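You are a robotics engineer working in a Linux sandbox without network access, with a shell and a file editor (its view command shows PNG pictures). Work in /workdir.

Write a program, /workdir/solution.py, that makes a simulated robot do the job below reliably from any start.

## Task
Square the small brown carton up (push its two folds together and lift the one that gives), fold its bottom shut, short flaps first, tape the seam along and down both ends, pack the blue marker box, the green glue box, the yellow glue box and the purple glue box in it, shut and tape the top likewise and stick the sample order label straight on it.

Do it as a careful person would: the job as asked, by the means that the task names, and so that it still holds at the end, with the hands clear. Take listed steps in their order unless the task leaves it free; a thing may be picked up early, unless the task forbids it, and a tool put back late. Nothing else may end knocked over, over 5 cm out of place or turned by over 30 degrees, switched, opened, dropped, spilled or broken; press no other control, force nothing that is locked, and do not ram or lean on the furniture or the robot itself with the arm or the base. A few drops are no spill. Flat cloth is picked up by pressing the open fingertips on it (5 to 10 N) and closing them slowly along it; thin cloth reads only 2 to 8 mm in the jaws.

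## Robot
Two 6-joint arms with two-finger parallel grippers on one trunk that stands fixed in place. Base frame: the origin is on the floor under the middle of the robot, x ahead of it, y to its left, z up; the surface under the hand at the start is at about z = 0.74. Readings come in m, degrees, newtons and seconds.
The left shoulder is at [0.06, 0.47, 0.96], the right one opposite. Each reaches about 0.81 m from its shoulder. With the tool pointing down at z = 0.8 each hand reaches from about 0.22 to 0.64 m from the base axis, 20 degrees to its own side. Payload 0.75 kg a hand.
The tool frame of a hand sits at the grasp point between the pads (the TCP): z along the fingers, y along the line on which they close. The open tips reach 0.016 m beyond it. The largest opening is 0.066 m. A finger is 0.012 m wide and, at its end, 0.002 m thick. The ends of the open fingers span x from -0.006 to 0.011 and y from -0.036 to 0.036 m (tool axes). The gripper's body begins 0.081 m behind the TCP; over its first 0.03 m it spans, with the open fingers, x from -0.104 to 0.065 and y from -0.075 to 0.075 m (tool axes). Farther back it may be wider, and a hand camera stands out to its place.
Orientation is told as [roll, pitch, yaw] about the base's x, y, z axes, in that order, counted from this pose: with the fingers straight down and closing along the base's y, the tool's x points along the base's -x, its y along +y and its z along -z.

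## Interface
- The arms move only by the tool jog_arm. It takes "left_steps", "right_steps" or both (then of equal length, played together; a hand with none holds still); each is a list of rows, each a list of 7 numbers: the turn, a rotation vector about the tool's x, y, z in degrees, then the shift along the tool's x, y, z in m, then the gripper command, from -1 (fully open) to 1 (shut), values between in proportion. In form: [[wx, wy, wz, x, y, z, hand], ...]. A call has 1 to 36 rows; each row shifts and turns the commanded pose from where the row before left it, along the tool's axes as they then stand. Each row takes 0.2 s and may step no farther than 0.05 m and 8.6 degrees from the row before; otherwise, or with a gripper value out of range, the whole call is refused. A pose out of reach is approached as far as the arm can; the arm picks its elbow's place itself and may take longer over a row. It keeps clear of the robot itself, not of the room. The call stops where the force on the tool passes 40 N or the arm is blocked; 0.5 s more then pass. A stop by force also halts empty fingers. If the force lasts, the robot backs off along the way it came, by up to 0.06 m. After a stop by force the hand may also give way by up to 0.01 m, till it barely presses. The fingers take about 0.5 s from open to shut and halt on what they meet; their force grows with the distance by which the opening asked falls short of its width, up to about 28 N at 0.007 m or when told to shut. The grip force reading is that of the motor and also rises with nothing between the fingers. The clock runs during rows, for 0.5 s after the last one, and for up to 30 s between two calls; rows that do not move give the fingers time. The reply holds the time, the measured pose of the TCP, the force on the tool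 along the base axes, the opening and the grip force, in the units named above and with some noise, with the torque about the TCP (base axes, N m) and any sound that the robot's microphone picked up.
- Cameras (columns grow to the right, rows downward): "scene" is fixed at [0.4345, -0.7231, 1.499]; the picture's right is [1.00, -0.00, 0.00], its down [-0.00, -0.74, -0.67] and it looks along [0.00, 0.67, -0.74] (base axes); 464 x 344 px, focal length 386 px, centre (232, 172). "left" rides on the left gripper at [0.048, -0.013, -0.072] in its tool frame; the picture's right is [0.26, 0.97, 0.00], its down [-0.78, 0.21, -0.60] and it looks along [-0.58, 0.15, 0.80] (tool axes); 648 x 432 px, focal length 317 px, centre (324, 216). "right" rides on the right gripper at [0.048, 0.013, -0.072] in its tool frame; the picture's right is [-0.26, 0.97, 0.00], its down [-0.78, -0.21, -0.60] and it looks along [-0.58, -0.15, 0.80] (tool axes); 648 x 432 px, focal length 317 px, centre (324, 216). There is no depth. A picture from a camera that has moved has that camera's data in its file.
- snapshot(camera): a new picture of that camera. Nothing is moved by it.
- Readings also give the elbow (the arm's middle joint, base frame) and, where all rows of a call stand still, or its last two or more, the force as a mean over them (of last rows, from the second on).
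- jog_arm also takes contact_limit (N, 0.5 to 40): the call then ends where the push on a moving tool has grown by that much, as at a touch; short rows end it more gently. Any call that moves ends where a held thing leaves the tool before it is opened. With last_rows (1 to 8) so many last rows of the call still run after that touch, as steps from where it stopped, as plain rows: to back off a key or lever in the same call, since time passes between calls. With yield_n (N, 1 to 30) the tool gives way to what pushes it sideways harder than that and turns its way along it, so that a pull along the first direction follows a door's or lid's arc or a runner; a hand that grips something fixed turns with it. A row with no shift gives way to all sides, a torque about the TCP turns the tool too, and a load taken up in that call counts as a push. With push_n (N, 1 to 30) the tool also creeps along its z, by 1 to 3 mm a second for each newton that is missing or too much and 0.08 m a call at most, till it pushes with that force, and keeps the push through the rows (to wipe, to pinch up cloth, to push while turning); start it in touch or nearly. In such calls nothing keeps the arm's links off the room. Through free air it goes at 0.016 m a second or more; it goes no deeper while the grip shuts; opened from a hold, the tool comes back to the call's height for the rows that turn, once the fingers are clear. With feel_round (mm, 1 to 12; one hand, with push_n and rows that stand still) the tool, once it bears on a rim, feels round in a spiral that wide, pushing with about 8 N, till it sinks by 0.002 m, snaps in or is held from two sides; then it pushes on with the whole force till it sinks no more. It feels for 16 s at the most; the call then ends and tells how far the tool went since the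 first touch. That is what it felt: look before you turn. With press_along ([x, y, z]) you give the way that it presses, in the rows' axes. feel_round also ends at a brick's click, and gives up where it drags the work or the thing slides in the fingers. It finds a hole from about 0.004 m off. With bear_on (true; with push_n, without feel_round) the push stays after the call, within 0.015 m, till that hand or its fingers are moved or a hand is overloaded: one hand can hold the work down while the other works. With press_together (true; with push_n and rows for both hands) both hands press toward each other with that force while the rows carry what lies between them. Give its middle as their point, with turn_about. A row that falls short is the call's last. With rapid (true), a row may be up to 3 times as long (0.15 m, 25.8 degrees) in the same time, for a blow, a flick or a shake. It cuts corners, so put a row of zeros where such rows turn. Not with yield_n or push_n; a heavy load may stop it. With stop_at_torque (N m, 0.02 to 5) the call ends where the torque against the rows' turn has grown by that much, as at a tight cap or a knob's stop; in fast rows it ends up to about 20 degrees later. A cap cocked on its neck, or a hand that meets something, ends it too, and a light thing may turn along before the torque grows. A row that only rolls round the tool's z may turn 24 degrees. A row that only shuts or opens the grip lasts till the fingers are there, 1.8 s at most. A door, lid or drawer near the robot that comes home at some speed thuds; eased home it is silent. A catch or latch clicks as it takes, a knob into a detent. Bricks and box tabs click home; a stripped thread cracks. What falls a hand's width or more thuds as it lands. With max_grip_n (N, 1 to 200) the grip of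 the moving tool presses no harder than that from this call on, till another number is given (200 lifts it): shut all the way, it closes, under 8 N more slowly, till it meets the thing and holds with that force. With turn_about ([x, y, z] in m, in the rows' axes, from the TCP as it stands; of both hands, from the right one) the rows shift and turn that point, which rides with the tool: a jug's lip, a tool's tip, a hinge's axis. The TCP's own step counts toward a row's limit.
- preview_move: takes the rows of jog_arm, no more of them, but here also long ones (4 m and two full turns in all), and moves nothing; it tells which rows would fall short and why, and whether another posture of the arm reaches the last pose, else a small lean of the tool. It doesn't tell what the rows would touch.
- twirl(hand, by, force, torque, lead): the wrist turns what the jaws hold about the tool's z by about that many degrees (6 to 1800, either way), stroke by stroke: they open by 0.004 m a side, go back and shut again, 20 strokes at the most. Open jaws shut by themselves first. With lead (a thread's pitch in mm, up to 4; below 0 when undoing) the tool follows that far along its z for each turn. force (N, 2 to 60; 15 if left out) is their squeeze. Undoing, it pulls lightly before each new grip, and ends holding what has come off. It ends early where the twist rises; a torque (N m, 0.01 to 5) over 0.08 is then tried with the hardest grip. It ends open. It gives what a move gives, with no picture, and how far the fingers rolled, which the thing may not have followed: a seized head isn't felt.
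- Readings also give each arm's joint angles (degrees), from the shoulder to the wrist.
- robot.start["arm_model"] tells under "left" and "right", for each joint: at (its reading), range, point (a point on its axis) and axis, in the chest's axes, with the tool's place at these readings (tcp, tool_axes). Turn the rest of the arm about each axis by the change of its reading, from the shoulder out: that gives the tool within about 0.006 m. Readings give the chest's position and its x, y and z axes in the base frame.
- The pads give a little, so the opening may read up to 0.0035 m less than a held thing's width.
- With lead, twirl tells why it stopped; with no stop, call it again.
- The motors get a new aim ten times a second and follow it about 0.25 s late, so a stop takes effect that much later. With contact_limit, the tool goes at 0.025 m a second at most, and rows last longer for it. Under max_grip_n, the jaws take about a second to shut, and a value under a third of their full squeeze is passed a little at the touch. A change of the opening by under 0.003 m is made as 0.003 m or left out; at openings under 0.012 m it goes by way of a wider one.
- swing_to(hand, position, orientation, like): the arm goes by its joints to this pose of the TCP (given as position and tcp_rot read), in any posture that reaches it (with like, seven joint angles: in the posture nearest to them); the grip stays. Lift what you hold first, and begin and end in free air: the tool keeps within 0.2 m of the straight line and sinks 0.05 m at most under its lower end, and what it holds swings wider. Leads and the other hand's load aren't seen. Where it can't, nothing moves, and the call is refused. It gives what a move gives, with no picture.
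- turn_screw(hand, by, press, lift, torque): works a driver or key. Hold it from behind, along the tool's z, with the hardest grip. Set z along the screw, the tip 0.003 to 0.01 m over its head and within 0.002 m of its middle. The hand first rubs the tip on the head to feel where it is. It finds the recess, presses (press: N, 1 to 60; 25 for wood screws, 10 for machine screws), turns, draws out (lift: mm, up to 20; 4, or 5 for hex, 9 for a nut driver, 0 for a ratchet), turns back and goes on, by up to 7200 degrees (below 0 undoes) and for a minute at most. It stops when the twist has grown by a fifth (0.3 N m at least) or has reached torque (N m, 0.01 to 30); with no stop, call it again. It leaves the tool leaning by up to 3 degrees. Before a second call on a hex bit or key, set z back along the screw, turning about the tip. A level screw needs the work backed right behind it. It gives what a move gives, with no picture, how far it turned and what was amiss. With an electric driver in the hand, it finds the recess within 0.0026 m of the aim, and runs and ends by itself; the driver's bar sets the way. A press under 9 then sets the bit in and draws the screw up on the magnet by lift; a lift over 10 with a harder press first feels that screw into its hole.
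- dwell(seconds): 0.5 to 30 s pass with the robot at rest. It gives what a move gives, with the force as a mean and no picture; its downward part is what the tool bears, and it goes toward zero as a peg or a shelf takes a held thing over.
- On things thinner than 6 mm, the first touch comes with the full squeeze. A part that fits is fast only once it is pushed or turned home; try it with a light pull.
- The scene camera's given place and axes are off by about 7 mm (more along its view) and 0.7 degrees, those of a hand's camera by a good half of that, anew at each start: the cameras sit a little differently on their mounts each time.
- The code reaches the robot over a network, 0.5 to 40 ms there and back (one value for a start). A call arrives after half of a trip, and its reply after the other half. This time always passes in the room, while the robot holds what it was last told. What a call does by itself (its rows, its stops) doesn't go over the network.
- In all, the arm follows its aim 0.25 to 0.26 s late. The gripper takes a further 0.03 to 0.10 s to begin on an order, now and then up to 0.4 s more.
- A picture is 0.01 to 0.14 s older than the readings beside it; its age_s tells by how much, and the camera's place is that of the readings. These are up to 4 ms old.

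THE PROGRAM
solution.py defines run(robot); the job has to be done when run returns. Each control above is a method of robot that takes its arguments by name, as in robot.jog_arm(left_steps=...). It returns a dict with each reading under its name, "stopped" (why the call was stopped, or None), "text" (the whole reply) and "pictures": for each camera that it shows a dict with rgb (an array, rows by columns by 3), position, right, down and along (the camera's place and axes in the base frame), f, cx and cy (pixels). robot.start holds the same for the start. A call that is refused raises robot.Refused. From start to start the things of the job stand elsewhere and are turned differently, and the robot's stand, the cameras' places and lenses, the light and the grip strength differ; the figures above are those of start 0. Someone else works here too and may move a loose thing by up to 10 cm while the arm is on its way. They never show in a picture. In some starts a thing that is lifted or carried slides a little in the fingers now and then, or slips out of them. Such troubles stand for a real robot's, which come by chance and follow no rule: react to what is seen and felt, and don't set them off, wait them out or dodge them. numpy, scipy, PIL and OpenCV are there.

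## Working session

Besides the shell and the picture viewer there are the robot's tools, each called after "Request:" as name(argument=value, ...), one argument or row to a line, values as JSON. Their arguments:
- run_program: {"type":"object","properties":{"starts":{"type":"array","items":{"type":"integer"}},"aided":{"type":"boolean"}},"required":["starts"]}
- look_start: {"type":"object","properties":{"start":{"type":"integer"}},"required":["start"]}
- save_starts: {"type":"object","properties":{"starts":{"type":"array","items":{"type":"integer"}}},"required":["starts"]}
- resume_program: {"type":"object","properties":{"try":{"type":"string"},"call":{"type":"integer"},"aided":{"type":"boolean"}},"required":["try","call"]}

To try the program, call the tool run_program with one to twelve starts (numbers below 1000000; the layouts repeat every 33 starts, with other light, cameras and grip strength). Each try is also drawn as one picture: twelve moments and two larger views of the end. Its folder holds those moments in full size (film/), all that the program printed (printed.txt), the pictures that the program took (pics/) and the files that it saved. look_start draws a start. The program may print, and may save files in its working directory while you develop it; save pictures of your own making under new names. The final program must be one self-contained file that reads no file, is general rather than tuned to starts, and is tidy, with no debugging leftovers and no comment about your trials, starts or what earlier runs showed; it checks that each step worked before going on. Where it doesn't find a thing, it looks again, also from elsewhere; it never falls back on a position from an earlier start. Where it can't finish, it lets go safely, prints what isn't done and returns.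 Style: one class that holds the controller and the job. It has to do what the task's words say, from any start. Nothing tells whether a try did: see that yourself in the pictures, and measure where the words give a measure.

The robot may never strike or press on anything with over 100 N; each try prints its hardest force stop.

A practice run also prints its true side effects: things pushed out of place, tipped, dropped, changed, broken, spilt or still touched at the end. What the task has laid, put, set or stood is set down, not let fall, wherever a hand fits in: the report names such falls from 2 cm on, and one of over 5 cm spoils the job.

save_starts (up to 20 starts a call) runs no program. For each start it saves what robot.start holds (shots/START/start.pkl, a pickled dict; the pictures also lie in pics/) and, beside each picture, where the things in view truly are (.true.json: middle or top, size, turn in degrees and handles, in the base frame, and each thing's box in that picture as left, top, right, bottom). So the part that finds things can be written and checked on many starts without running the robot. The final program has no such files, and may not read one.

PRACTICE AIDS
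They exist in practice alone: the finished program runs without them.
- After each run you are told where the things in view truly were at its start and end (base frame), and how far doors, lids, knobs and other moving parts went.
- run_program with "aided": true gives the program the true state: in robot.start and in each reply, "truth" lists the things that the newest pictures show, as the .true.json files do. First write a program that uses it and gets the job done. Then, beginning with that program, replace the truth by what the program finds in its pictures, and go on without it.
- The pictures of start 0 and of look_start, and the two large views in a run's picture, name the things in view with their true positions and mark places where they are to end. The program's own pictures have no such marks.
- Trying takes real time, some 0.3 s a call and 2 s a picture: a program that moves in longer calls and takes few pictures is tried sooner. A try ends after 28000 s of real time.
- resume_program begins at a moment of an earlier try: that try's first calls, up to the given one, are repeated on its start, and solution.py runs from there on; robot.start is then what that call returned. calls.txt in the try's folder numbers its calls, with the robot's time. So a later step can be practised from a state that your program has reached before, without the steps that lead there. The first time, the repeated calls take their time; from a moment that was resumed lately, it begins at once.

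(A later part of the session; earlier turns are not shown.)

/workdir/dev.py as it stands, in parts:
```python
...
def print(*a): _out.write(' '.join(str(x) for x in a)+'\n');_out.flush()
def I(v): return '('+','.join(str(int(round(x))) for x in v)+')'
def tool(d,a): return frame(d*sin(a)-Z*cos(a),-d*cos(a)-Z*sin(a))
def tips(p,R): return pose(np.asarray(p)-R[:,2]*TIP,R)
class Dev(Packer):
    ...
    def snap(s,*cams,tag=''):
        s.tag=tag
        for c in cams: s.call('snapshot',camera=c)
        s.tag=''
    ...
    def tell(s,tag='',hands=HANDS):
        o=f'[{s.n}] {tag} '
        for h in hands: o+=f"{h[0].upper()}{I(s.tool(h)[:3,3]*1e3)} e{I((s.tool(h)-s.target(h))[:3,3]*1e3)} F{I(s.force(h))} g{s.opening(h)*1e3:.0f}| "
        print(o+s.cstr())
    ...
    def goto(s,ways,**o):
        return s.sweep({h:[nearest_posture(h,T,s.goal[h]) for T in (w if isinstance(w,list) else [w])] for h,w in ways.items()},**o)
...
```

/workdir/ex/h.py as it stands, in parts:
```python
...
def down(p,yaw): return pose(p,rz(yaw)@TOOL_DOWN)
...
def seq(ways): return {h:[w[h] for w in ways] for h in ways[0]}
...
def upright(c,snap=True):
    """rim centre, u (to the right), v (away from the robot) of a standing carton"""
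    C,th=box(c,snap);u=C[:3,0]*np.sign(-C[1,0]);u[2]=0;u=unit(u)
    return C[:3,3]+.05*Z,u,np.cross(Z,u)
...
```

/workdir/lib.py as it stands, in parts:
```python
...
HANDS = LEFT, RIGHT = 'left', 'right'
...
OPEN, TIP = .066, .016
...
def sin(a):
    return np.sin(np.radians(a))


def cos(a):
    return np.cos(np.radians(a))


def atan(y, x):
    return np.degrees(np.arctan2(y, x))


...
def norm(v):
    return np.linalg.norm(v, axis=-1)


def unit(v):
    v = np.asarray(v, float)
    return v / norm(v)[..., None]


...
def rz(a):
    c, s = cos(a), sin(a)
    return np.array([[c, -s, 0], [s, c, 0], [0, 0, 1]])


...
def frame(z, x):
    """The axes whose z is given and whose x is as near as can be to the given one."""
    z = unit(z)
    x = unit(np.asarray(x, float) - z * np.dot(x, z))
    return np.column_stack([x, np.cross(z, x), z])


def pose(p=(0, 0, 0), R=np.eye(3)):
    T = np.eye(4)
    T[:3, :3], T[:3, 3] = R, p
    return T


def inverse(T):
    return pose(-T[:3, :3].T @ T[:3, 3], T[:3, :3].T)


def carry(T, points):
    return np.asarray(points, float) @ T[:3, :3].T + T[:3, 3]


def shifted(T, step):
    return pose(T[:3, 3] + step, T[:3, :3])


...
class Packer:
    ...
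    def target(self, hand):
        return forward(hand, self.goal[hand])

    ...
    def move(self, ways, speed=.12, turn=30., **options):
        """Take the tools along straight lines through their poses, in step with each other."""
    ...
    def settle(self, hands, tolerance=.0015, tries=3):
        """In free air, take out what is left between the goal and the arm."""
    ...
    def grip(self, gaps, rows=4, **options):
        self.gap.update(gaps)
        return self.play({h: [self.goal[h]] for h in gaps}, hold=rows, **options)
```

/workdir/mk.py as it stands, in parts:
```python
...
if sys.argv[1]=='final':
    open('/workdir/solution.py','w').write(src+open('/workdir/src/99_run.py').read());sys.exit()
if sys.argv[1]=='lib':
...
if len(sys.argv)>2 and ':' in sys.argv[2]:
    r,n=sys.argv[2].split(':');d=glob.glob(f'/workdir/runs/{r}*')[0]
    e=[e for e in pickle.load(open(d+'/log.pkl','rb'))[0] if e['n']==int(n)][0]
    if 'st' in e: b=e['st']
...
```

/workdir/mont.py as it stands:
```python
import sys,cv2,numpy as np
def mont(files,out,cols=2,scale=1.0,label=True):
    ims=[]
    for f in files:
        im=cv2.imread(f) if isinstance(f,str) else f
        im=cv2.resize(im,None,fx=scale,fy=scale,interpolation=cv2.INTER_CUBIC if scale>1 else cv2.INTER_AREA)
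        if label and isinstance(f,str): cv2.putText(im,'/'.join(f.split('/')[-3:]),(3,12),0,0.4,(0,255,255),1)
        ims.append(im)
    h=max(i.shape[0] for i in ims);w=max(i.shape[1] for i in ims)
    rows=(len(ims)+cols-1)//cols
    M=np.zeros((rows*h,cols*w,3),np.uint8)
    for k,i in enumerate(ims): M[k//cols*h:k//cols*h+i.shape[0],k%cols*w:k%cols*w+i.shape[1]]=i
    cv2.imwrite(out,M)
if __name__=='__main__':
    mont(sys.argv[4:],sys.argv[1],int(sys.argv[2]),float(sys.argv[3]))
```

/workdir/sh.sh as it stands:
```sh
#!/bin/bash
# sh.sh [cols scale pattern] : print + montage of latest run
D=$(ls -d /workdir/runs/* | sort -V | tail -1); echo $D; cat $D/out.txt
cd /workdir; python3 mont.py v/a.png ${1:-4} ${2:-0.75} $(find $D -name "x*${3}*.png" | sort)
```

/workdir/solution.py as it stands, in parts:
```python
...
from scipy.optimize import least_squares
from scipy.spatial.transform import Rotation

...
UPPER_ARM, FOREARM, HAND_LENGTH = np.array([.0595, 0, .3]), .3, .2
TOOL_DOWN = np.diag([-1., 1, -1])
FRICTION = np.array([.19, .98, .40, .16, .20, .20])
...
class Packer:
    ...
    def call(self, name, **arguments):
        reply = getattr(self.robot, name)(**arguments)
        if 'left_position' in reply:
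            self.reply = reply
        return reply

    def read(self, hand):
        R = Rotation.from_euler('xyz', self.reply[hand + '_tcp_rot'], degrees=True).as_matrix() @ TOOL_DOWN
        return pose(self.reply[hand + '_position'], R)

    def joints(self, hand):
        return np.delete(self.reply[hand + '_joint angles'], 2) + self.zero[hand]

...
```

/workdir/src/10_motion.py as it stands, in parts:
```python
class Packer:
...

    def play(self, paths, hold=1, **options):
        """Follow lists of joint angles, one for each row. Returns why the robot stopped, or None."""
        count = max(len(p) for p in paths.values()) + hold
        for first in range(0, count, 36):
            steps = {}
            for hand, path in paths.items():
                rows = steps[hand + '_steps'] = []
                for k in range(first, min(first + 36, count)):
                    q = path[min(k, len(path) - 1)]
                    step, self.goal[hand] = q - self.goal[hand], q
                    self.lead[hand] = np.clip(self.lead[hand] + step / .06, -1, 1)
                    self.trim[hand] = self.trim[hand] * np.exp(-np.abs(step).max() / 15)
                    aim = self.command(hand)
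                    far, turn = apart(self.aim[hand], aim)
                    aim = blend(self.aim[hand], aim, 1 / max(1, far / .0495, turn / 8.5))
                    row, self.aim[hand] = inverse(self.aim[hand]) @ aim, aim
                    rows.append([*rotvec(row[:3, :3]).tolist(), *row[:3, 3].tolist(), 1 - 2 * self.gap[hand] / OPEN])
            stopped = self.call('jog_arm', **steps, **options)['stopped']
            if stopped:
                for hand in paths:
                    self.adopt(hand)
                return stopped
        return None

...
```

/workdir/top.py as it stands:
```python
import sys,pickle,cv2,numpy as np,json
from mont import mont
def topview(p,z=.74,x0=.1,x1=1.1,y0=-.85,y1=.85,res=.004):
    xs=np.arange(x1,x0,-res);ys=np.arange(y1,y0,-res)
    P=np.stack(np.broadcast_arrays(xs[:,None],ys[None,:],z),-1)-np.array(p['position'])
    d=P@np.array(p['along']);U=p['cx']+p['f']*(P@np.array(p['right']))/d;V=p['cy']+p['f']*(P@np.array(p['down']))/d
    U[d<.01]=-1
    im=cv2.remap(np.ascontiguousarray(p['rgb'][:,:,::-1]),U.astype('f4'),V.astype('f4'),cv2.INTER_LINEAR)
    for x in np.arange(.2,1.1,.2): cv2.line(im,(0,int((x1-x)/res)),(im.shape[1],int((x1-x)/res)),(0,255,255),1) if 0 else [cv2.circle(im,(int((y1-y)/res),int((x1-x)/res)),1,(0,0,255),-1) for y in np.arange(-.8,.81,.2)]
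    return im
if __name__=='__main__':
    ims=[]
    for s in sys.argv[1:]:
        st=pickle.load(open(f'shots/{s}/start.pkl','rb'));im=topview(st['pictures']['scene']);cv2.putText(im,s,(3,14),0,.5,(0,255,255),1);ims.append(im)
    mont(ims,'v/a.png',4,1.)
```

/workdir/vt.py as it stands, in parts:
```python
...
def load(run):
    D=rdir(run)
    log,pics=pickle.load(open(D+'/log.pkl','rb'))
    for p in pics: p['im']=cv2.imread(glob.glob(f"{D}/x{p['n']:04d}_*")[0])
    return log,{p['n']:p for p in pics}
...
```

View /workdir/v/a.png

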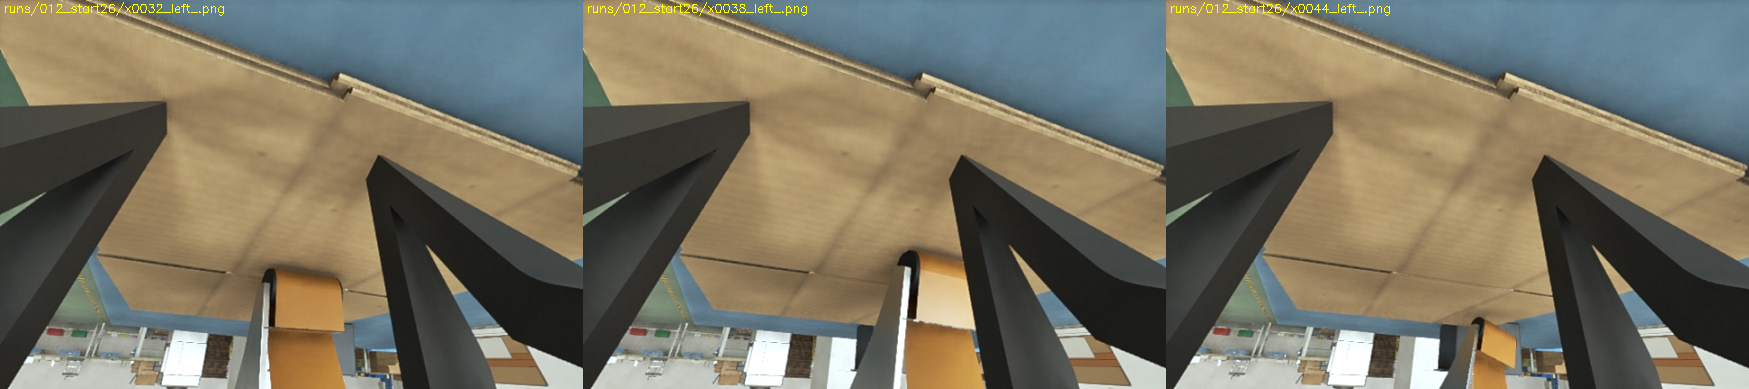

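```bash
cd /workdir && cat lst.py | head -20; python3 lst.py | cut -c1-200; python3 top.py 0 2 5 13 19 26 20 28
```

```text
import json,pickle,sys
names={}
for s in range(33):
    T={}
    for c in ['scene','left','right']:
        try:
            for t in json.load(open(f'shots/{s}/pics/000_{c}.true.json'))['things']: T[t['name']]=t
        except Exception as e: pass
    names.update(T)
    o=f'{s:2d} '
    for n in T:
        t=T[n]
        if 'moves' in t or 'inside' in n or 'centre' not in t: continue
        o+=f"{n.split()[0][:1]}{n.split()[-1][:1]}({t['centre'][0]:.2f},{t['centre'][1]:.2f},{t['yaw']:.0f}) "
    p=pickle.load(open(f'shots/{s}/start.pkl','rb'))
    print(o, p['chest position'], )
for n,t in names.items():
    if 'carton' not in n: print(t)
 0 sc(0.32,-0.04,-93) bb(0.56,0.23,36) gb(0.30,0.33,77) yb(0.40,0.19,-17) pb(0.44,0.33,-5) sl(0.51,-0.39,-82)  [0.0001, 0.0001, 0.9601]
 1 sc(0.38,-0.06,-62) bb(0.48,0.23,-179) gb(0.53,0.13,-4) yb(0.32,0.14,-146) pb(0.27,0.33,145) sl(0.52,-0.43,-94)  [0.0002, 0.0, 0.9601]
 2 sc(0.33,0.07,-77) bb(0.55,0.36,-89) gb(0.43,0.45,91) yb(0.38,0.30,-9) pb(0.31,0.49,174) sl(0.38,-0.29,-98) lf(0.41,-0.30,-98)  [0.0001, -0.0, 0.9599]
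 3 sc(0.33,-0.04,-75) bb(0.47,0.41,49) gb(0.58,0.00,27) yb(0.27,0.21,-159) pb(0.28,0.36,-131) sl(0.48,-0.38,-81) lf(0.51,-0.38,-81)  [-0.0003, -0.0, 0.9599]
 4 bb(0.54,0.17,76) gb(0.38,0.21,136) yb(0.25,0.18,-118) pb(0.36,0.35,30) sl(0.41,-0.39,-80) lf(0.44,-0.39,-80)  [0.0001, -0.0001, 0.9599]
 5 bb(0.62,0.38,100) gb(0.55,0.03,-62) yb(0.32,0.30,-103) pb(0.27,0.46,16) sl(0.39,-0.28,-86) lf(0.41,-0.28,-86)  [0.0, 0.0, 0.9601]
 6 sc(0.31,-0.01,-79) bb(0.54,0.17,-84) gb(0.48,0.43,70) yb(0.33,0.20,-54) pb(0.31,0.34,-74) sl(0.44,-0.35,-83) lf(0.47,-0.35,-83)  [-0.0001, -0.0001, 0.9601]
 7 sc(0.38,0.12,-90) bb(0.52,0.30,-13) gb(0.53,0.50,172) yb(0.35,0.32,148) pb(0.38,0.45,72) sl(0.47,-0.26,-90) lf(0.50,-0.26,-90)  [0.0, -0.0002, 0.9601]
 8 sc(0.48,0.07,-90) bb(0.57,0.28,-1) gb(0.54,0.40,-121) yb(0.34,0.27,132) pb(0.35,0.45,-113) sl(0.57,-0.31,-90)  [-0.0, 0.0001, 0.96]
 9 sc(0.38,0.07,-90) bb(0.52,0.25,-169) gb(0.56,0.35,-173) yb(0.23,0.34,-101) pb(0.38,0.40,3) sl(0.47,-0.31,-90)  [0.0001, -0.0, 0.9601]
10 sc(0.51,-0.01,-90) bb(0.58,0.21,-157) gb(0.38,0.30,-11) yb(0.36,0.18,53) pb(0.32,-0.04,-84) sl(0.48,-0.38,-103)  [0.0001, 0.0001, 0.9601]
11 sc(0.45,0.02,-76) bb(0.48,0.22,-152) gb(0.40,0.38,55) yb(0.31,0.23,153) pb(0.58,0.46,148) sl(0.52,-0.33,-96) lf(0.55,-0.34,-96)  [-0.0, 0.0, 0.9601]
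12 sc(0.48,0.03,-90) bb(0.48,0.42,-148) gb(0.66,0.23,-87) yb(0.47,0.23,-110) pb(0.33,0.34,-61) sl(0.57,-0.36,-90)  [0.0001, -0.0001, 0.96]
13 sc(0.48,0.07,-90) bb(0.53,0.26,159) gb(0.65,0.40,89) yb(0.41,0.48,133) pb(0.54,0.45,-77) sl(0.57,-0.31,-90)  [-0.0001, 0.0, 0.9599]
14 sc(0.34,-0.06,-99) bb(0.54,0.09,76) gb(0.32,0.30,-16) yb(0.31,0.15,157) pb(0.53,0.34,-82) sl(0.50,-0.38,-84) lf(0.53,-0.38,-84) ll(0.73,-0.10,-93)  [0.0, -0.0, 0.96]
15 sc(0.41,0.04,-75) bb(0.64,0.13,-18) gb(0.69,0.39,-167) yb(0.39,0.25,104) pb(0.49,0.46,-69) sl(0.63,-0.34,-66)  [-0.0001, 0.0003, 0.9599]
16 sc(0.39,0.01,-86) bb(0.51,0.25,-163) gb(0.46,0.40,104) yb(0.35,0.19,1) pb(0.25,0.35,68) sl(0.45,-0.39,-77)  [-0.0, -0.0001, 0.9601]
17 sc(0.48,0.03,-90) bb(0.67,0.21,-71) gb(0.52,0.35,107) yb(0.65,0.37,76) pb(0.39,0.36,-45) sl(0.57,-0.36,-90)  [0.0001, 0.0001, 0.9598]
18 sc(0.46,-0.09,-108) bb(0.49,0.14,-14) gb(0.50,0.26,5) yb(0.33,0.15,-118) pb(0.33,0.30,59) sl(0.59,-0.38,-125)  [-0.0, -0.0001, 0.96]
19 sc(0.50,0.06,-90) bb(0.60,0.36,-74) gb(0.49,0.50,82) yb(0.52,0.24,3) pb(0.46,0.32,-174) sl(0.69,-0.28,-75)  [-0.0, -0.0001, 0.9601]
20 sc(0.38,0.11,-89) bb(0.53,0.31,-22) gb(0.51,0.43,-23) yb(0.48,0.54,-37) pb(0.29,0.34,33) sl(0.36,-0.25,-93) lf(0.39,-0.25,-93)  [-0.0001, 0.0002, 0.9599]
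21 sc(0.38,-0.03,-90) bb(0.55,0.14,-157) gb(0.47,0.36,169) yb(0.29,0.21,124) pb(0.28,0.33,168) sl(0.47,-0.41,-90) lf(0.50,-0.41,-90)  [0.0001, -0.0, 0.96]
22 sc(0.38,0.12,-90) bb(0.54,0.32,88) gb(0.47,0.52,-72) yb(0.44,0.33,143) pb(0.24,0.46,119) sl(0.47,-0.26,-90) lf(0.50,-0.26,-90)  [0.0001, -0.0, 0.9599]
23 sc(0.47,-0.03,-102) bb(0.49,0.22,139) gb(0.49,0.46,14) yb(0.32,0.19,-123) pb(0.35,0.38,86) sl(0.62,-0.34,-103)  [0.0, 0.0, 0.96]
24 sc(0.36,-0.01,-78) bb(0.41,0.41,31) gb(0.60,0.20,-88) yb(0.34,0.20,-96) pb(0.24,0.26,-118) sl(0.51,-0.34,-79)  [0.0001, 0.0001, 0.96]
25 sc(0.33,-0.02,-84) bb(0.56,0.13,-2) gb(0.57,0.33,-139) yb(0.42,0.23,-90) pb(0.37,0.36,-50) sl(0.54,-0.38,-114)  [-0.0001, -0.0001, 0.96]
26 sc(0.48,-0.05,-84) bb(0.68,0.21,-24) gb(0.72,0.33,36) yb(0.54,0.17,-94) pb(0.56,0.35,-4) sl(0.64,-0.39,-79)  [-0.0, 0.0, 0.9601]
27 bb(0.43,0.39,-24) gb(0.55,0.19,57) yb(0.44,0.17,111) pb(0.27,0.22,-177) sl(0.49,-0.40,-92)  [0.0001, 0.0, 0.96]
28 sc(0.35,0.03,-85) bb(0.60,0.27,49) gb(0.58,0.12,-91) yb(0.41,0.27,19) pb(0.48,0.43,-122) sl(0.37,-0.33,-104) lf(0.40,-0.34,-104)  [-0.0001, -0.0001, 0.9599]
29 sc(0.33,0.06,-96) bb(0.45,0.27,-3) gb(0.48,0.41,-78) yb(0.25,0.27,-106) pb(0.36,0.40,13) sl(0.51,-0.29,-80) ll(0.69,0.07,-89)  [0.0001, -0.0, 0.9599]
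30 sc(0.43,0.03,-90) bb(0.51,0.43,-160) gb(0.30,0.27,68) yb(0.44,0.22,126) pb(0.32,0.39,-31) sl(0.53,-0.36,-90) lf(0.55,-0.36,-90)  [-0.0001, -0.0001, 0.96]
31 sc(0.38,0.03,-90) bb(0.55,0.20,-178) gb(0.54,0.28,7) yb(0.31,0.23,0) pb(0.42,0.35,-109) sl(0.47,-0.36,-90)  [-0.0, 0.0, 0.96]
32 sc(0.47,0.05,-123) bb(0.56,0.26,176) gb(0.54,0.35,33) yb(0.32,0.27,-43) pb(0.41,0.47,44) sl(0.56,-0.29,-91) lf(0.59,-0.29,-91)  [-0.0001, 0.0001, 0.9601]
{'name': 'blue marker box', 'centre': [0.56, 0.259, 0.76], 'size': [0.14, 0.04, 0.04], 'yaw': 176.0, 'tilt': 0, 'foot_top_z': [0.74, 0.78], 'box': [585, 229, 626, 254]}
{'name': 'green glue box', 'centre': [0.536, 0.349, 0.761], 'size': [0.102, 0.042, 0.042], 'yaw': 33.0, 'tilt': 0, 'foot_top_z': [0.74, 0.782]}
{'name': 'yellow glue box', 'centre': [0.324, 0.27, 0.754], 'size': [0.11, 0.053, 0.028], 'yaw': -43.0, 'tilt': 0, 'foot_top_z': [0.74, 0.768], 'box': [609, 0, 648, 29]}
{'name': 'purple glue box', 'centre': [0.405, 0.47, 0.754], 'size': [0.11, 0.053, 0.028], 'yaw': 44.0, 'tilt': 0, 'foot_top_z': [0.74, 0.768]}
{'name': 'sample order label', 'centre': [0.561, -0.294, 0.815], 'size': [0.076, 0.114, 0.0], 'yaw': -91.0, 'tilt': 0, 'foot_top_z': [0.814, 0.816], 'box': [127, 273, 213, 338]}
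{'name': 'label feeder', 'centre': [0.587, -0.295, 0.777], 'size': [0.12, 0.118, 0.075], 'yaw': -91.0, 'tilt': 0, 'foot_top_z': [0.74, 0.815], 'box': [118, 252, 246, 351]}
{'name': 'leaflet', 'centre': [0.691, 0.072, 0.873], 'size': [0.42, 0.193, 0.265], 'yaw': -89.0, 'tilt': 0, 'foot_top_z': [0.74, 1.005], 'box': [280, 269, 579, 432]}
```

View /workdir/v/a.png

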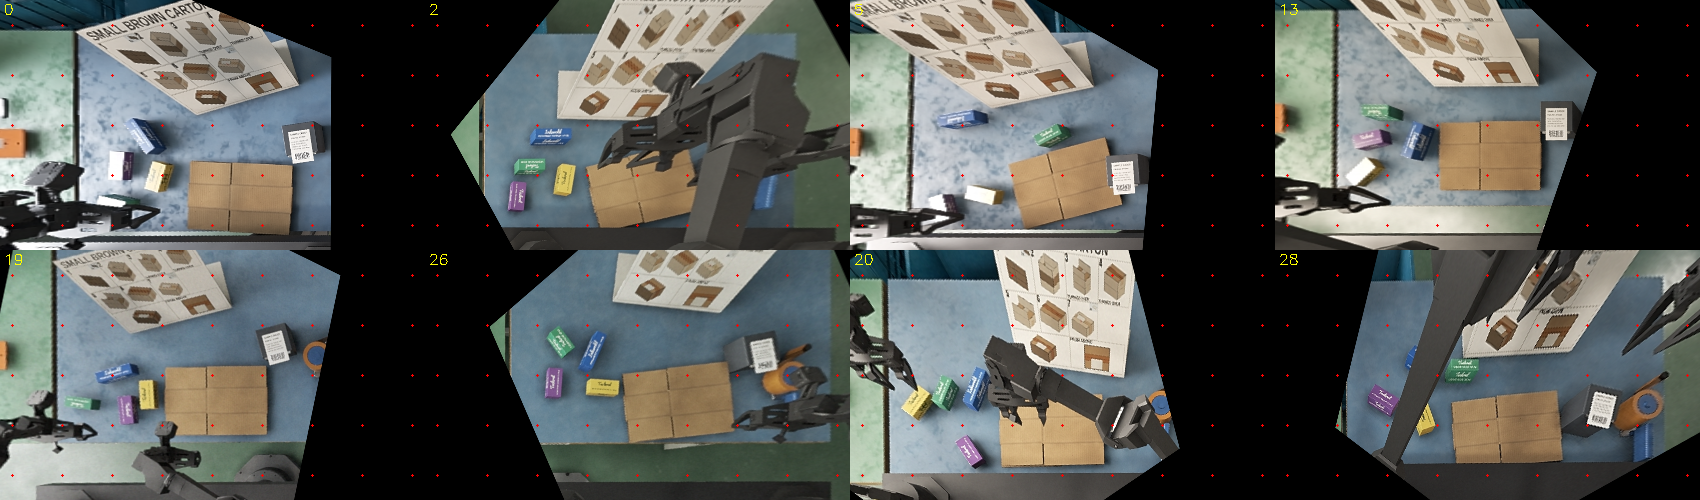

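```bash
cd /workdir && cat >> ex/h.py <<'EOF'
def longf(o,u,v,a,r=.066,tilt=35,st=.03):
    k=np.clip((a-40)/40,0,1)
    return {h:tips(o+s*v*(.0865-r*sin(a)+.006*cos(a))+Z*(r*cos(a)+.010*sin(a))+s*u*st*k,tool(-s*u,tilt)) for h,s in((LEFT,-1),(RIGHT,1))}
ROLLER=np.array([.1415,-.0505,0])
def gun(c,snap=True):
    """gun pose in the right tool frame, from the truth"""
    if snap: c.snap(RIGHT)
    t=c.T['blue tape gun'];T=c.tool(RIGHT);y=T[:3,1]*gun.sy
    d=np.array(t['centre'])-t['handles'][0];x=unit(d-y*(d@y));G=pose(t['centre'],np.c_[x,y,np.cross(x,y)])
    tw=np.degrees(np.arcsin(d@y/norm(d))-np.arcsin(.017/norm(d)))
    G=G@pose(R=rz(tw));H=inverse(T)@G
    gun.txt=f"phi {atan(H[2,0],-H[0,0]):.0f} tw {tw:.0f} tcp in gun {I(inverse(H)[:3,3]*1e3)} roller {I(carry(G,ROLLER)*1e3)} tq {c.reply['right_wrist_torque']}"
    return H
gun.sy=1
EOF
cat > ex/c3.py <<'EOF'
def job(c):
    o,u,v=upright(c);print(o,u,v)
    c.gap={h:0 for h in HANDS}
    P=longf(o,u,v,-20)
    c.move({h:[shifted(c.target(h),.06*Z),shifted(P[h],.06*Z),P[h]] for h in HANDS});c.settle(HANDS);c.snap('scene');c.tell('pre')
    for aa in((0,15,30),(45,60),(75,90),(96,)):
        c.move(seq([longf(o,u,v,a) for a in aa]),speed=.05);c.snap('scene');c.tell(f'long {aa}')
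    c.move(seq([longf(o,u,v,a) for a in(80,60,40,20)]),speed=.08);c.snap('scene');c.tell('free')
    c.gap={h:OPEN for h in HANDS}
    H=lambda z:tips(o-.075*u+z*Z,tool(u,25))
    c.move({LEFT:[shifted(c.target(LEFT),.05*Z),H(.11)],RIGHT:[shifted(c.target(RIGHT),.05*Z+.1*u),down((.4,-.45,1.0),0)]});c.settle([LEFT])
    for z in(.04,.015,.0,-.006):
        c.move({LEFT:H(z)},speed=.05);c.snap('scene');c.tell(f'hold {z}',[LEFT])
    c.snap(LEFT,RIGHT);t=c.T['blue tape gun'];print(t)
    G=pose(t['centre'],rz(t['yaw']));yaw=t['yaw']
    P=down(carry(G,[-.055,-.017,0]),yaw);P[2,3]=.763
    c.goto({RIGHT:shifted(P,.1*Z)});c.settle([RIGHT]);c.snap(RIGHT);c.move({RIGHT:P},speed=.08);c.settle([RIGHT]);c.grip({RIGHT:0},rows=5,max_grip_n=200);c.tell('gun',[RIGHT]);gun(c);print(gun.txt)
EOF
python3 mk.py ex/c3.py 034:97
```

```text
resume /workdir/runs/034_start26 97 snapshot
```

Request:
resume_program(
  try="runs/034_start26",
  call=97,
  aided=true,
)

```text
start 26: the program ran to its end; ended at 140 s after 1 calls; force stops 0; side effects: none; picture: runs/035_start26/film.png
truly, at the start (base frame, m): small brown carton middle [0.478, -0.049, 0.742], turned -84.0 degrees; blue marker box middle [0.68, 0.209, 0.76], turned -24.0 degrees; small brown carton inside top [0.433, -0.054, 0.828], turned -84.0 degrees; green glue box middle [0.718, 0.331, 0.761], turned 36.0 degrees; yellow glue box middle [0.544, 0.165, 0.754], turned -94.0 degrees; purple glue box middle [0.562, 0.355, 0.754], turned -4.0 degrees; sample order label middle [0.636, -0.388, 0.815], turned -79.0 degrees; small brown carton left bottom flap middle [0.385, -0.024, 0.749], turned to 0.0 degrees (shut 90.0, open 0.0); small brown carton front bottom flap middle [0.385, -0.059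, 0.742], turned to 0.0 degrees (shut 90.0, open 0.0); small brown carton back bottom flap middle [0.402, -0.228, 0.752], turned to 0.0 degrees (shut 90.0, open 0.0); small brown carton left wall middle [0.474, -0.015, 0.749], turned to 2.0 degrees (shut 90.0, open 0.0); small brown carton back wall middle [0.496, -0.218, 0.752], turned to 178.0 degrees (shut 90.0, open 0.0); small brown carton left top flap middle [0.564, -0.005, 0.749], turned to 0.0 degrees (shut 90.0, open 0.0); small brown carton front top flap middle [0.571, -0.04, 0.742], turned to 0.0 degrees (shut 90.0, open 0.0); small brown carton back top flap middle [0.589, -0.209, 0.752], turned to 0.0 degrees (shut 90.0, open 0.0)
truly, at the end (base frame, m): small brown carton middle [0.292, 0.0, 0.872], turned -91.0 degrees; blue marker box middle [0.68, 0.209, 0.76], turned -24.0 degrees; small brown carton inside top [0.378, -0.002, 0.919], turned -91.0 degrees; green glue box middle [0.718, 0.331, 0.761], turned 36.0 degrees; yellow glue box middle [0.399, 0.435, 0.754], turned 119.0 degrees; purple glue box middle [0.562, 0.355, 0.754], turned -4.0 degrees; sample order label middle [0.636, -0.388, 0.815], turned -79.0 degrees; small brown carton left bottom flap middle [0.379, 0.077, 0.928], turned to 80.6 degrees (shut 90.0, open 0.0); small brown carton right bottom flap middle [0.377, -0.082, 0.928], turned to 80.9 degrees (shut 90.0, open 0.0); small brown carton left wall middle [0.382, 0.119, 0.874], turned to 89.5 degrees (shut 90.0, open 0.0); small brown carton right wall middle [0.377, -0.125, 0.874], turned to 89.5 degrees (shut 90.0, open 0.0); small brown carton back bottom flap middle [0.463, -0.005, 0.97], turned to 0.2 degrees (shut 90.0, open 0.0); small brown carton front bottom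 flap middle [0.29, 0.0, 0.965], turned to 0.5 degrees (shut 90.0, open 0.0); small brown carton back wall middle [0.466, -0.005, 0.877], turned to 90.5 degrees (shut 90.0, open 0.0); small brown carton left top flap middle [0.384, 0.119, 0.784], turned to -0.4 degrees (shut 90.0, open 0.0); small brown carton right top flap middle [0.379, -0.124, 0.784], turned to 0.3 degrees (shut 90.0, open 0.0)
truly, parts that move: small brown carton left bottom flap turns from 90 (shut) to 0 (open) degrees: 0 at the start, 0 to 151.3 on the way, 80.6 at the end; small brown carton front bottom flap turns from 90 (shut) to 0 (open) degrees: 0 at the start, 0 to 0.5 on the way, 0.5 at the end; small brown carton back bottom flap turns from 90 (shut) to 0 (open) degrees: 0 at the start, 0 to 0.2 on the way, 0.2 at the end; small brown carton left wall turns from 90 (shut) to 0 (open) degrees: 2 at the start, 2 to 89.5 on the way, 89.5 at the end; small brown carton back wall turns from 90 (shut) to 0 (open) degrees: 178 at the start, 90.5 to 178 on the way, 90.5 at the end; small brown carton left top flap turns from 90 (shut) to 0 (open) degrees: 0 at the start, -0.4 to 0.8 on the way, -0.4 at the end; small brown carton front top flap turns from 90 (shut) to 0 (open) degrees: 0 at the start, 0 to 0 on the way, 0 at the end; small brown carton back top flap turns from 90 (shut) to 0 (open) degrees: 0 at the start, 0 to 0 on the way, 0 at the end
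```

```bash
cd /workdir && ./sh.sh 5 0.7
```

```text
/workdir/runs/035_start26
[ 0.379 -0.003  0.925] [-0.02 -1.    0.  ] [ 1.   -0.02  0.  ]
Traceback (most recent call last):
  File "solution.py", line 344, in run
    try: job(c)
         ~~~^^^
  File "solution.py", line 439, in job
    c.move({h:[shifted(c.target(h),.06*Z),shifted(P[h],.06*Z),P[h]] for h in HANDS});c.settle(HANDS);c.snap('scene');c.tell('pre')
    ~~~~~~^^^^^^^^^^^^^^^^^^^^^^^^^^^^^^^^^^^^^^^^^^^^^^^^^^^^^^^^^^^^^^^^^^^^^^^^^^
  File "solution.py", line 248, in move
    raise Trouble(f'the {hand} arm cannot follow its way')
<run_path>.Trouble: the right arm cannot follow its way
```

View /workdir/v/a.png

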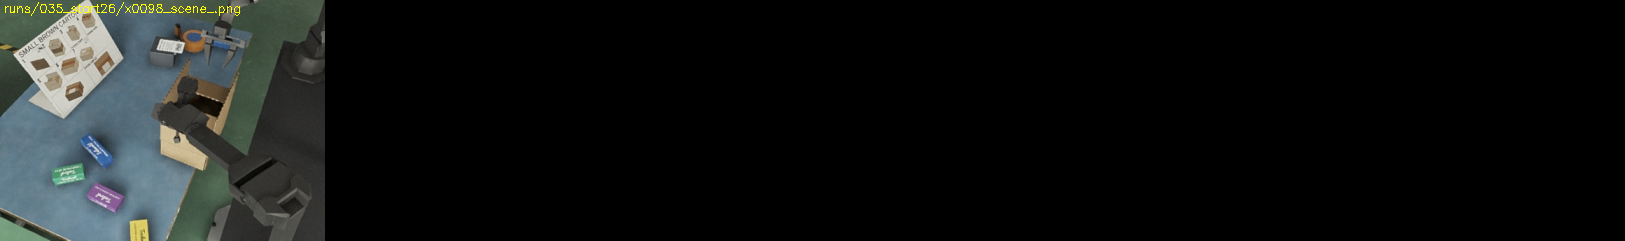

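```bash
cd /workdir && cat > dry.py <<'EOF'
"""dry.py RUN:CALL : runs solution.py against a kinematic stand-in, with the truth frozen as at that call"""
import sys,pickle,glob,os,numpy as np
r,n=sys.argv[1].split(':');d=glob.glob(f'/workdir/runs/{r}*')[0]
log=[e for e in pickle.load(open(d+'/log.pkl','rb'))[0] if e['n']<=int(n)]
os.makedirs('/tmp/dry',exist_ok=True);os.chdir('/tmp/dry')
S={};exec(compile(open('/workdir/solution.py').read(),'solution.py','exec'),S)
T={}
for f in glob.glob('/workdir/shots/%s/pics/*.true.json'%d.split('start')[-1]):
    for t in __import__('json').load(open(f))['things']: T[t['name']]=t
T.update((S['STATE'] or {}).get('T',{}))
for e in log:
    for t in e['r'].get('truth',[]): T[t['name']]=t
T.setdefault('blue tape gun',dict(name='blue tape gun',centre=[.55,-.5,.769],yaw=0,handles=[[.455,-.517,.769]]))
class R:
    Refused=Exception
    start=dict(log[-1]['r'],truth=list(T.values()),stopped=None)
    def rep(s,**k):
        c=S['CC'];o=dict(s.start)
        for h in S['HANDS']:
            q=c.goal[h]-c.zero[h];M=S['forward'](h,q)
            o[h+'_position']=M[:3,3];o[h+'_tcp_rot']=S['Rotation'].from_matrix(M[:3,:3]@S['TOOL_DOWN']).as_euler('xyz',degrees=True);o[h+'_joint angles']=np.insert(q,2,0)
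        return o
    jog_arm=swing_to=dwell=rep
    def snapshot(s,camera): return dict(s.rep(),pictures={camera:dict(rgb=np.zeros((4,4,3),np.uint8))})
j=S['job']
def job(c): S['CC']=c;j(c)
S['job']=job;S['run'](R())
t=open('out.txt').read()
print(t[t.index('Traceback'):] if 'Traceback' in t else t[-700:] if 'Trouble' in t else 'dry ok')
if 'Trouble' in t or 'Error' in t: print('last:',[l[:80] for l in t.split('\n') if l.startswith('[')][-1:])
EOF
cat > go.sh <<'EOF'
#!/bin/bash
cd /workdir; python3 mk.py ex/$1.py $2 && python3 dry.py $2
EOF
chmod +x go.sh
python3 - <<'EOF'
s=open('ex/c3.py').read()
s=s.replace("P=longf(o,u,v,-20)","o0=o;o=o+.04*u;P=longf(o,u,v,-15)").replace("shifted(P[h],.06*Z)","shifted(P[h],.04*Z)").replace("o-.075*u","o0-.075*u")
open('ex/c3.py','w').write(s)
EOF
./go.sh c3 034:97
```

```text
resume /workdir/runs/034_start26 97 snapshot
dry ok
```

Request:
resume_program(
  try="runs/034_start26",
  call=97,
  aided=true,
)

```text
start 26: the program ran to its end; ended at 179 s after 38 calls; force stops 2, the hardest at 43 N; side effects: sample carton front bottom is still touched; sample gun is still touched; picture: runs/036_start26/film.png
truly, at the start (base frame, m): small brown carton middle [0.478, -0.049, 0.742], turned -84.0 degrees; blue marker box middle [0.68, 0.209, 0.76], turned -24.0 degrees; small brown carton inside top [0.433, -0.054, 0.828], turned -84.0 degrees; green glue box middle [0.718, 0.331, 0.761], turned 36.0 degrees; yellow glue box middle [0.544, 0.165, 0.754], turned -94.0 degrees; purple glue box middle [0.562, 0.355, 0.754], turned -4.0 degrees; sample order label middle [0.636, -0.388, 0.815], turned -79.0 degrees; small brown carton left bottom flap middle [0.385, -0.024, 0.749], turned to 0.0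 degrees (shut 90.0, open 0.0); small brown carton front bottom flap middle [0.385, -0.059, 0.742], turned to 0.0 degrees (shut 90.0, open 0.0); small brown carton back bottom flap middle [0.402, -0.228, 0.752], turned to 0.0 degrees (shut 90.0, open 0.0); small brown carton left wall middle [0.474, -0.015, 0.749], turned to 2.0 degrees (shut 90.0, open 0.0); small brown carton back wall middle [0.496, -0.218, 0.752], turned to 178.0 degrees (shut 90.0, open 0.0); small brown carton left top flap middle [0.564, -0.005, 0.749], turned to 0.0 degrees (shut 90.0, open 0.0); small brown carton front top flap middle [0.571, -0.04, 0.742], turned to 0.0 degrees (shut 90.0, open 0.0); small brown carton back top flap middle [0.589, -0.209, 0.752], turned to 0.0 degrees (shut 90.0, open 0.0)
truly, at the end (base frame, m): small brown carton middle [0.304, -0.009, 0.871], turned -101.0 degrees; blue marker box middle [0.68, 0.209, 0.76], turned -24.0 degrees; small brown carton inside top [0.387, -0.025, 0.92], turned -101.0 degrees; green glue box middle [0.718, 0.331, 0.761], turned 36.0 degrees; yellow glue box middle [0.399, 0.435, 0.754], turned 119.0 degrees; purple glue box middle [0.562, 0.355, 0.754], turned -4.0 degrees; sample order label middle [0.636, -0.388, 0.815], turned -79.0 degrees; small brown carton left bottom flap middle [0.402, 0.052, 0.923], turned to 89.9 degrees (shut 90.0, open 0.0); small brown carton left wall middle [0.412, 0.095, 0.876], turned to 90.0 degrees (shut 90.0, open 0.0); blue tape gun middle [0.534, -0.532, 0.769], turned 2.0 degrees; small brown carton front bottom flap middle [0.344, -0.017, 0.924], turned to 90.2 degrees (shut 90.0, open 0.0); small brown carton back bottom flap middle [0.45, -0.037, 0.967], turned to 28.7 degrees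 (shut 90.0, open 0.0); small brown carton back wall middle [0.474, -0.041, 0.88], turned to 90.0 degrees (shut 90.0, open 0.0); small brown carton left top flap middle [0.416, 0.094, 0.786], turned to 0.4 degrees (shut 90.0, open 0.0); small brown carton right bottom flap middle [0.372, -0.102, 0.922], turned to 89.9 degrees (shut 90.0, open 0.0); small brown carton front top flap middle [0.306, -0.009, 0.777], turned to -2.6 degrees (shut 90.0, open 0.0)
truly, parts that move: small brown carton left bottom flap turns from 90 (shut) to 0 (open) degrees: 0 at the start, 0 to 89.9 on the way, 89.9 at the end; small brown carton front bottom flap turns from 90 (shut) to 0 (open) degrees: 0 at the start, 0 to 90.2 on the way, 90.2 at the end; small brown carton back bottom flap turns from 90 (shut) to 0 (open) degrees: 0 at the start, 0 to 28.9 on the way, 28.7 at the end; small brown carton left wall turns from 90 (shut) to 0 (open) degrees: 2 at the start, 2 to 90.6 on the way, 90 at the end; small brown carton back wall turns from 90 (shut) to 0 (open) degrees: 178 at the start, 89.4 to 178 on the way, 90 at the end; small brown carton left top flap turns from 90 (shut) to 0 (open) degrees: 0 at the start, -0.4 to 0.4 on the way, 0.4 at the end; small brown carton front top flap turns from 90 (shut) to 0 (open) degrees: 0 at the start, -6.2 to 0.1 on the way, -2.6 at the end; small brown carton back top flap turns from 90 (shut) to 0 (open) degrees: 0 at the start, -2.3 to 1.5 on the way, 0.4 at the end
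```

```bash
cd /workdir && ./sh.sh 5 0.7
```

```text
/workdir/runs/036_start26
[ 0.379 -0.003  0.925] [-0.02 -1.    0.  ] [ 1.   -0.02  0.  ]
[103] pre L(269,-31,998) e(0,0,-1) F(0,-2,-2) g0| R(487,-54,996) e(0,0,-3) F(8,5,1) g0| B(292,0,872) y-91 t88 LB81 LW90 RB81 
[105] long (0, 15, 30) L(303,-37,1003) e(-17,-5,4) F(-15,10,1) g0| R(453,-67,1001) e(17,-14,1) F(17,-1,3) g0| B(299,-2,871) y-97 t88 BB17 FB17 LB81 LW90 RB81 
[107] long (45, 60) L(305,-40,1002) e(-42,-22,23) F(-21,-1,18) g0| R(439,-86,1001) e(29,-18,22) F(26,1,12) g0| B(301,-1,871) y-105 t88 BB19 FB20 FT-6 LB82 LW90 RB82 
STOP 108 stopped in row 6 (right hand): the force on the tool passed its limit at 43 N (the readings are from after the stop); the commanded pose is now the measured one
[109] long (75, 90) L(298,-41,995) e(0,0,0) F(-7,5,3) g0| R(434,-94,999) e(0,0,0) F(1,-3,-1) g9| B(296,-4,871) y-108 t88 BB21 BT-2 FB22 FT-6 LB83 LW90 RB83 
STOP 110 stopped in row 11 (right hand): the force on the tool passed its limit at 40 N (the readings are from after the stop); the commanded pose is now the measured one
[111] long (96,) L(306,-36,987) e(0,0,0) F(-2,2,4) g0| R(427,-90,992) e(0,0,1) F(2,-2,3) g0| B(298,-2,872) y-108 t89 BB27 BT-2 FB26 FT-6 LB84 LW90 RB84 
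[113] free L(311,-31,995) e(2,1,-8) F(5,-6,0) g0| R(446,-53,1001) e(-1,0,-2) F(-6,-4,-2) g0| B(296,2,871) y-105 t88 BB29 FB29 FT-2 LB86 LW91 RB86 
[118] hold 0.04 L(380,79,983) e(-1,-1,4) F(-2,0,4) g66| B(305,-8,872) y-101 t89 BB29 FB34 LB86 LW90 RB86 
[120] hold 0.015 L(380,77,964) e(-1,-2,10) F(0,1,10) g66| B(307,-9,872) y-101 t89 BB29 FB50 FT-3 LB87 LW90 RB87 
[122] hold 0.0 L(382,75,954) e(1,-4,15) F(2,0,14) g66| B(306,-10,872) y-101 t88 BB29 FB68 FT-2 LB88 LW90 RB88 
[124] hold -0.006 L(382,75,946) e(1,-4,13) F(2,-2,12) g65| B(305,-10,871) y-101 t88 BB29 FB84 FT-3 LB89 LW90 RB89 
{'name': 'blue tape gun', 'centre': [0.534, -0.532, 0.769], 'size': [0.307, 0.125, 0.058], 'yaw': 2.0, 'tilt': 0, 'foot_top_z': [0.74, 0.798], 'handles': [[0.441, -0.553, 0.769]]}
[134] gun R(479,-552,762) e(0,-1,-1) F(-3,1,3) g22| B(304,-9,871) y-101 t87 BB29 FB90 FT-3 LB90 LW90 RB90 
phi -0 tw 0 tcp in gun (-56,-18,-7) roller (678,-576,769) tq [0.01, 0.13, 0.12]
```

View /workdir/v/a.png

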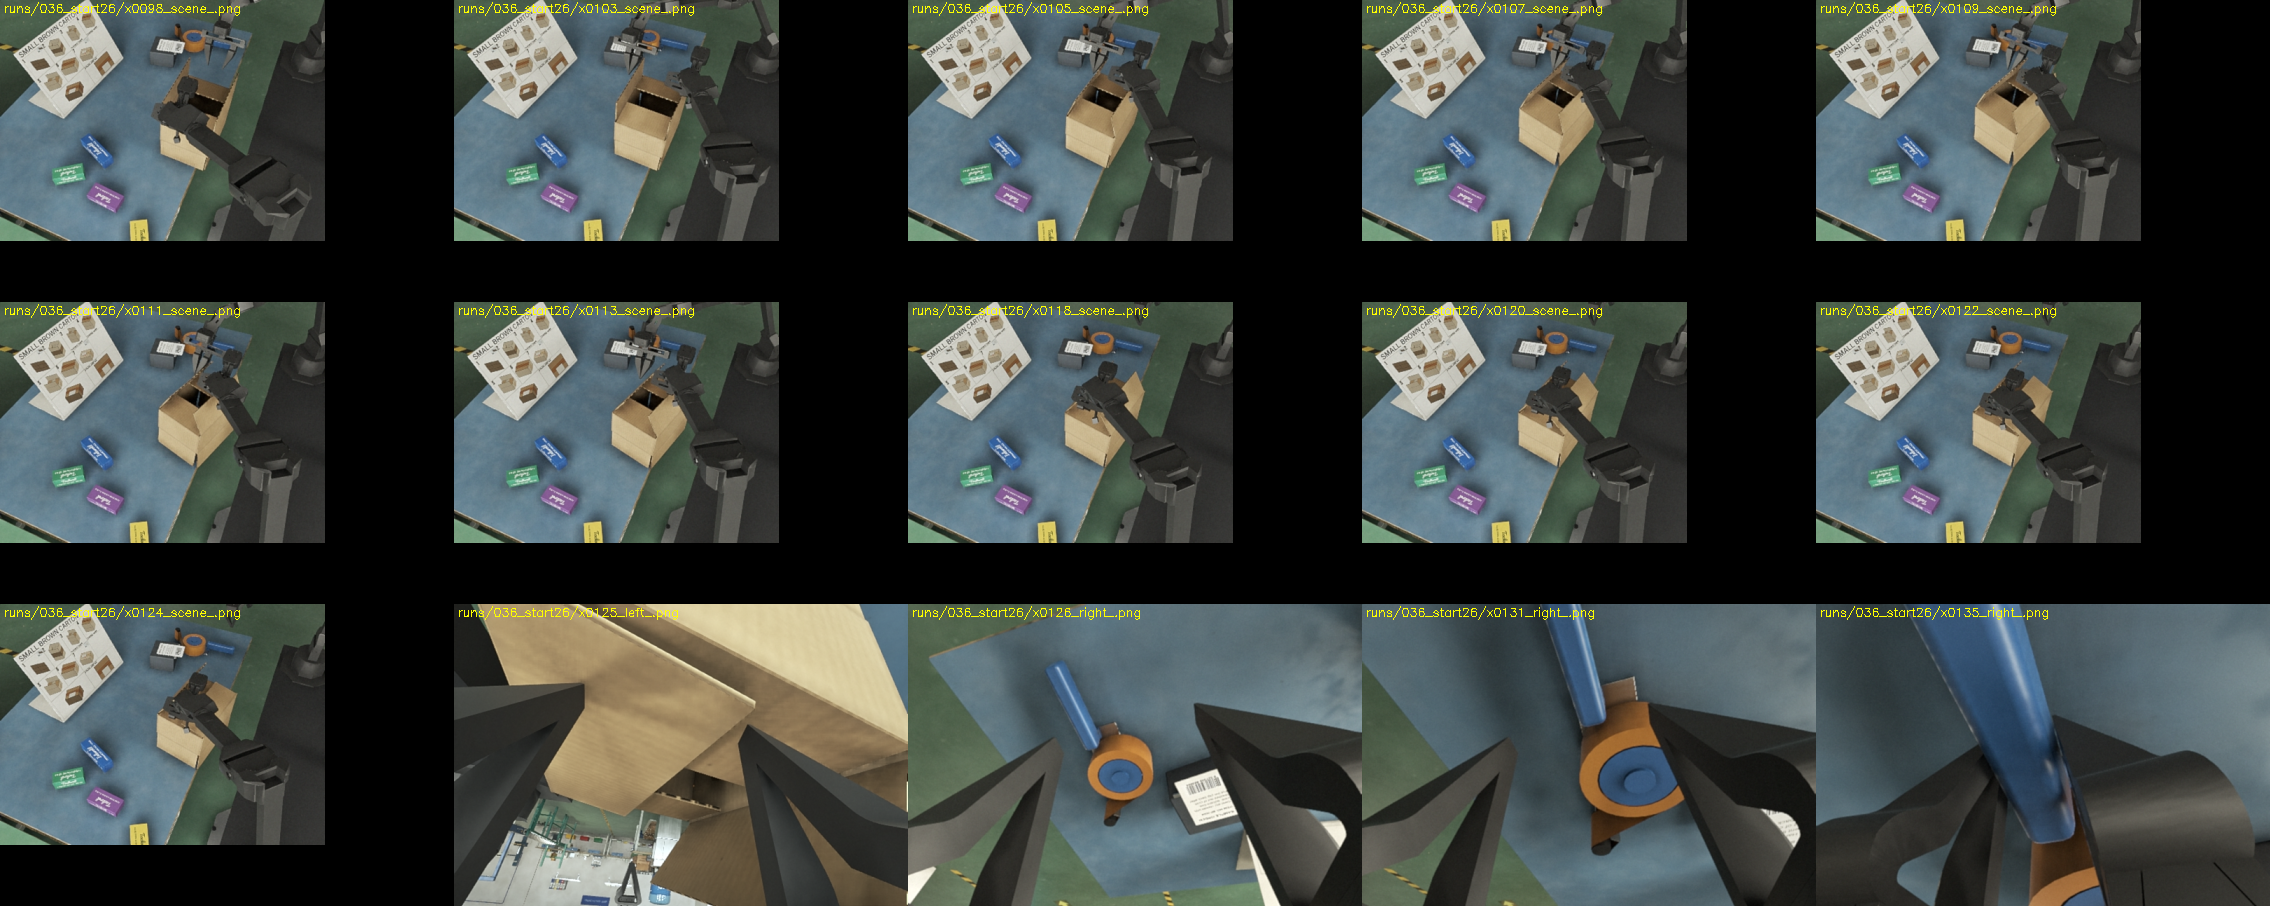

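```bash
cd /workdir && python3 - <<'EOF'
s=open('src/10_motion.py').read()
s=s.replace('''    def play(self, paths, hold=1, **options):
        """Follow lists of joint angles, one for each row. Returns why the robot stopped, or None."""
        count = max(len(p) for p in paths.values()) + hold
''','''    def play(self, paths, hold=1, gaps=None, **options):
        """Follow lists of joint angles, one for each row. Returns why the robot stopped, or None."""
        count = max(len(p) for p in paths.values()) + hold
        gaps = {h: (self.gap[h], (gaps or {}).get(h, self.gap[h])) for h in paths}
''').replace('''                    step, self.goal[hand] = q - self.goal[hand], q
''','''                    step, self.goal[hand] = q - self.goal[hand], q
                    self.gap[hand] = float(np.interp(k + 1, [0, len(path)], gaps[hand]))
''')
open('src/10_motion.py','w').write(s)
s=open('ex/c3.py').read()
s=s.replace('''    c.gap={h:0 for h in HANDS}
''','''    def at(x,z,gap=OPEN): return {h:tips(o+s*u*(.1215-x+gap/2)-.02*v+Z*z,frame(-Z,-v)) for h,s in((LEFT,-1),(RIGHT,1))}
    c.move(at(.015,.095,.03));c.move(at(-.02,.095),gaps={h:OPEN for h in HANDS});c.move(at(-.02,.06));c.settle(HANDS);c.tell('pre')
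    c.move(seq([at(.055*sin(a),.055*cos(a)+.004) for a in(0,20,40,60,80)]+[at(.052,-.024)]),speed=.06);c.snap('scene');c.tell('down')
    c.move(at(.005,-.024,.008),gaps={h:.008 for h in HANDS},speed=.02,hold=3);c.snap('scene');c.tell('pinch 8')
    c.grip({h:0 for h in HANDS});c.snap('scene');c.tell('pinch')
    c.move(at(.052,-.024),gaps={h:OPEN for h in HANDS},speed=.03);c.move(at(.052,.10));c.snap('scene');c.tell('free')
    c.gap={h:0 for h in HANDS}
''').replace("c.move({h:[shifted(c.target(h),.06*Z),shifted(P[h],.04*Z),P[h]] for h in HANDS})","c.move({h:[shifted(P[h],.04*Z),P[h]] for h in HANDS})").replace("o=o+.04*u","o=o+.02*u")
open('ex/c3.py','w').write(s)
EOF
./go.sh c3 033:61
```

```text
resume /workdir/runs/033_start26 61 jog_arm
dry ok
```

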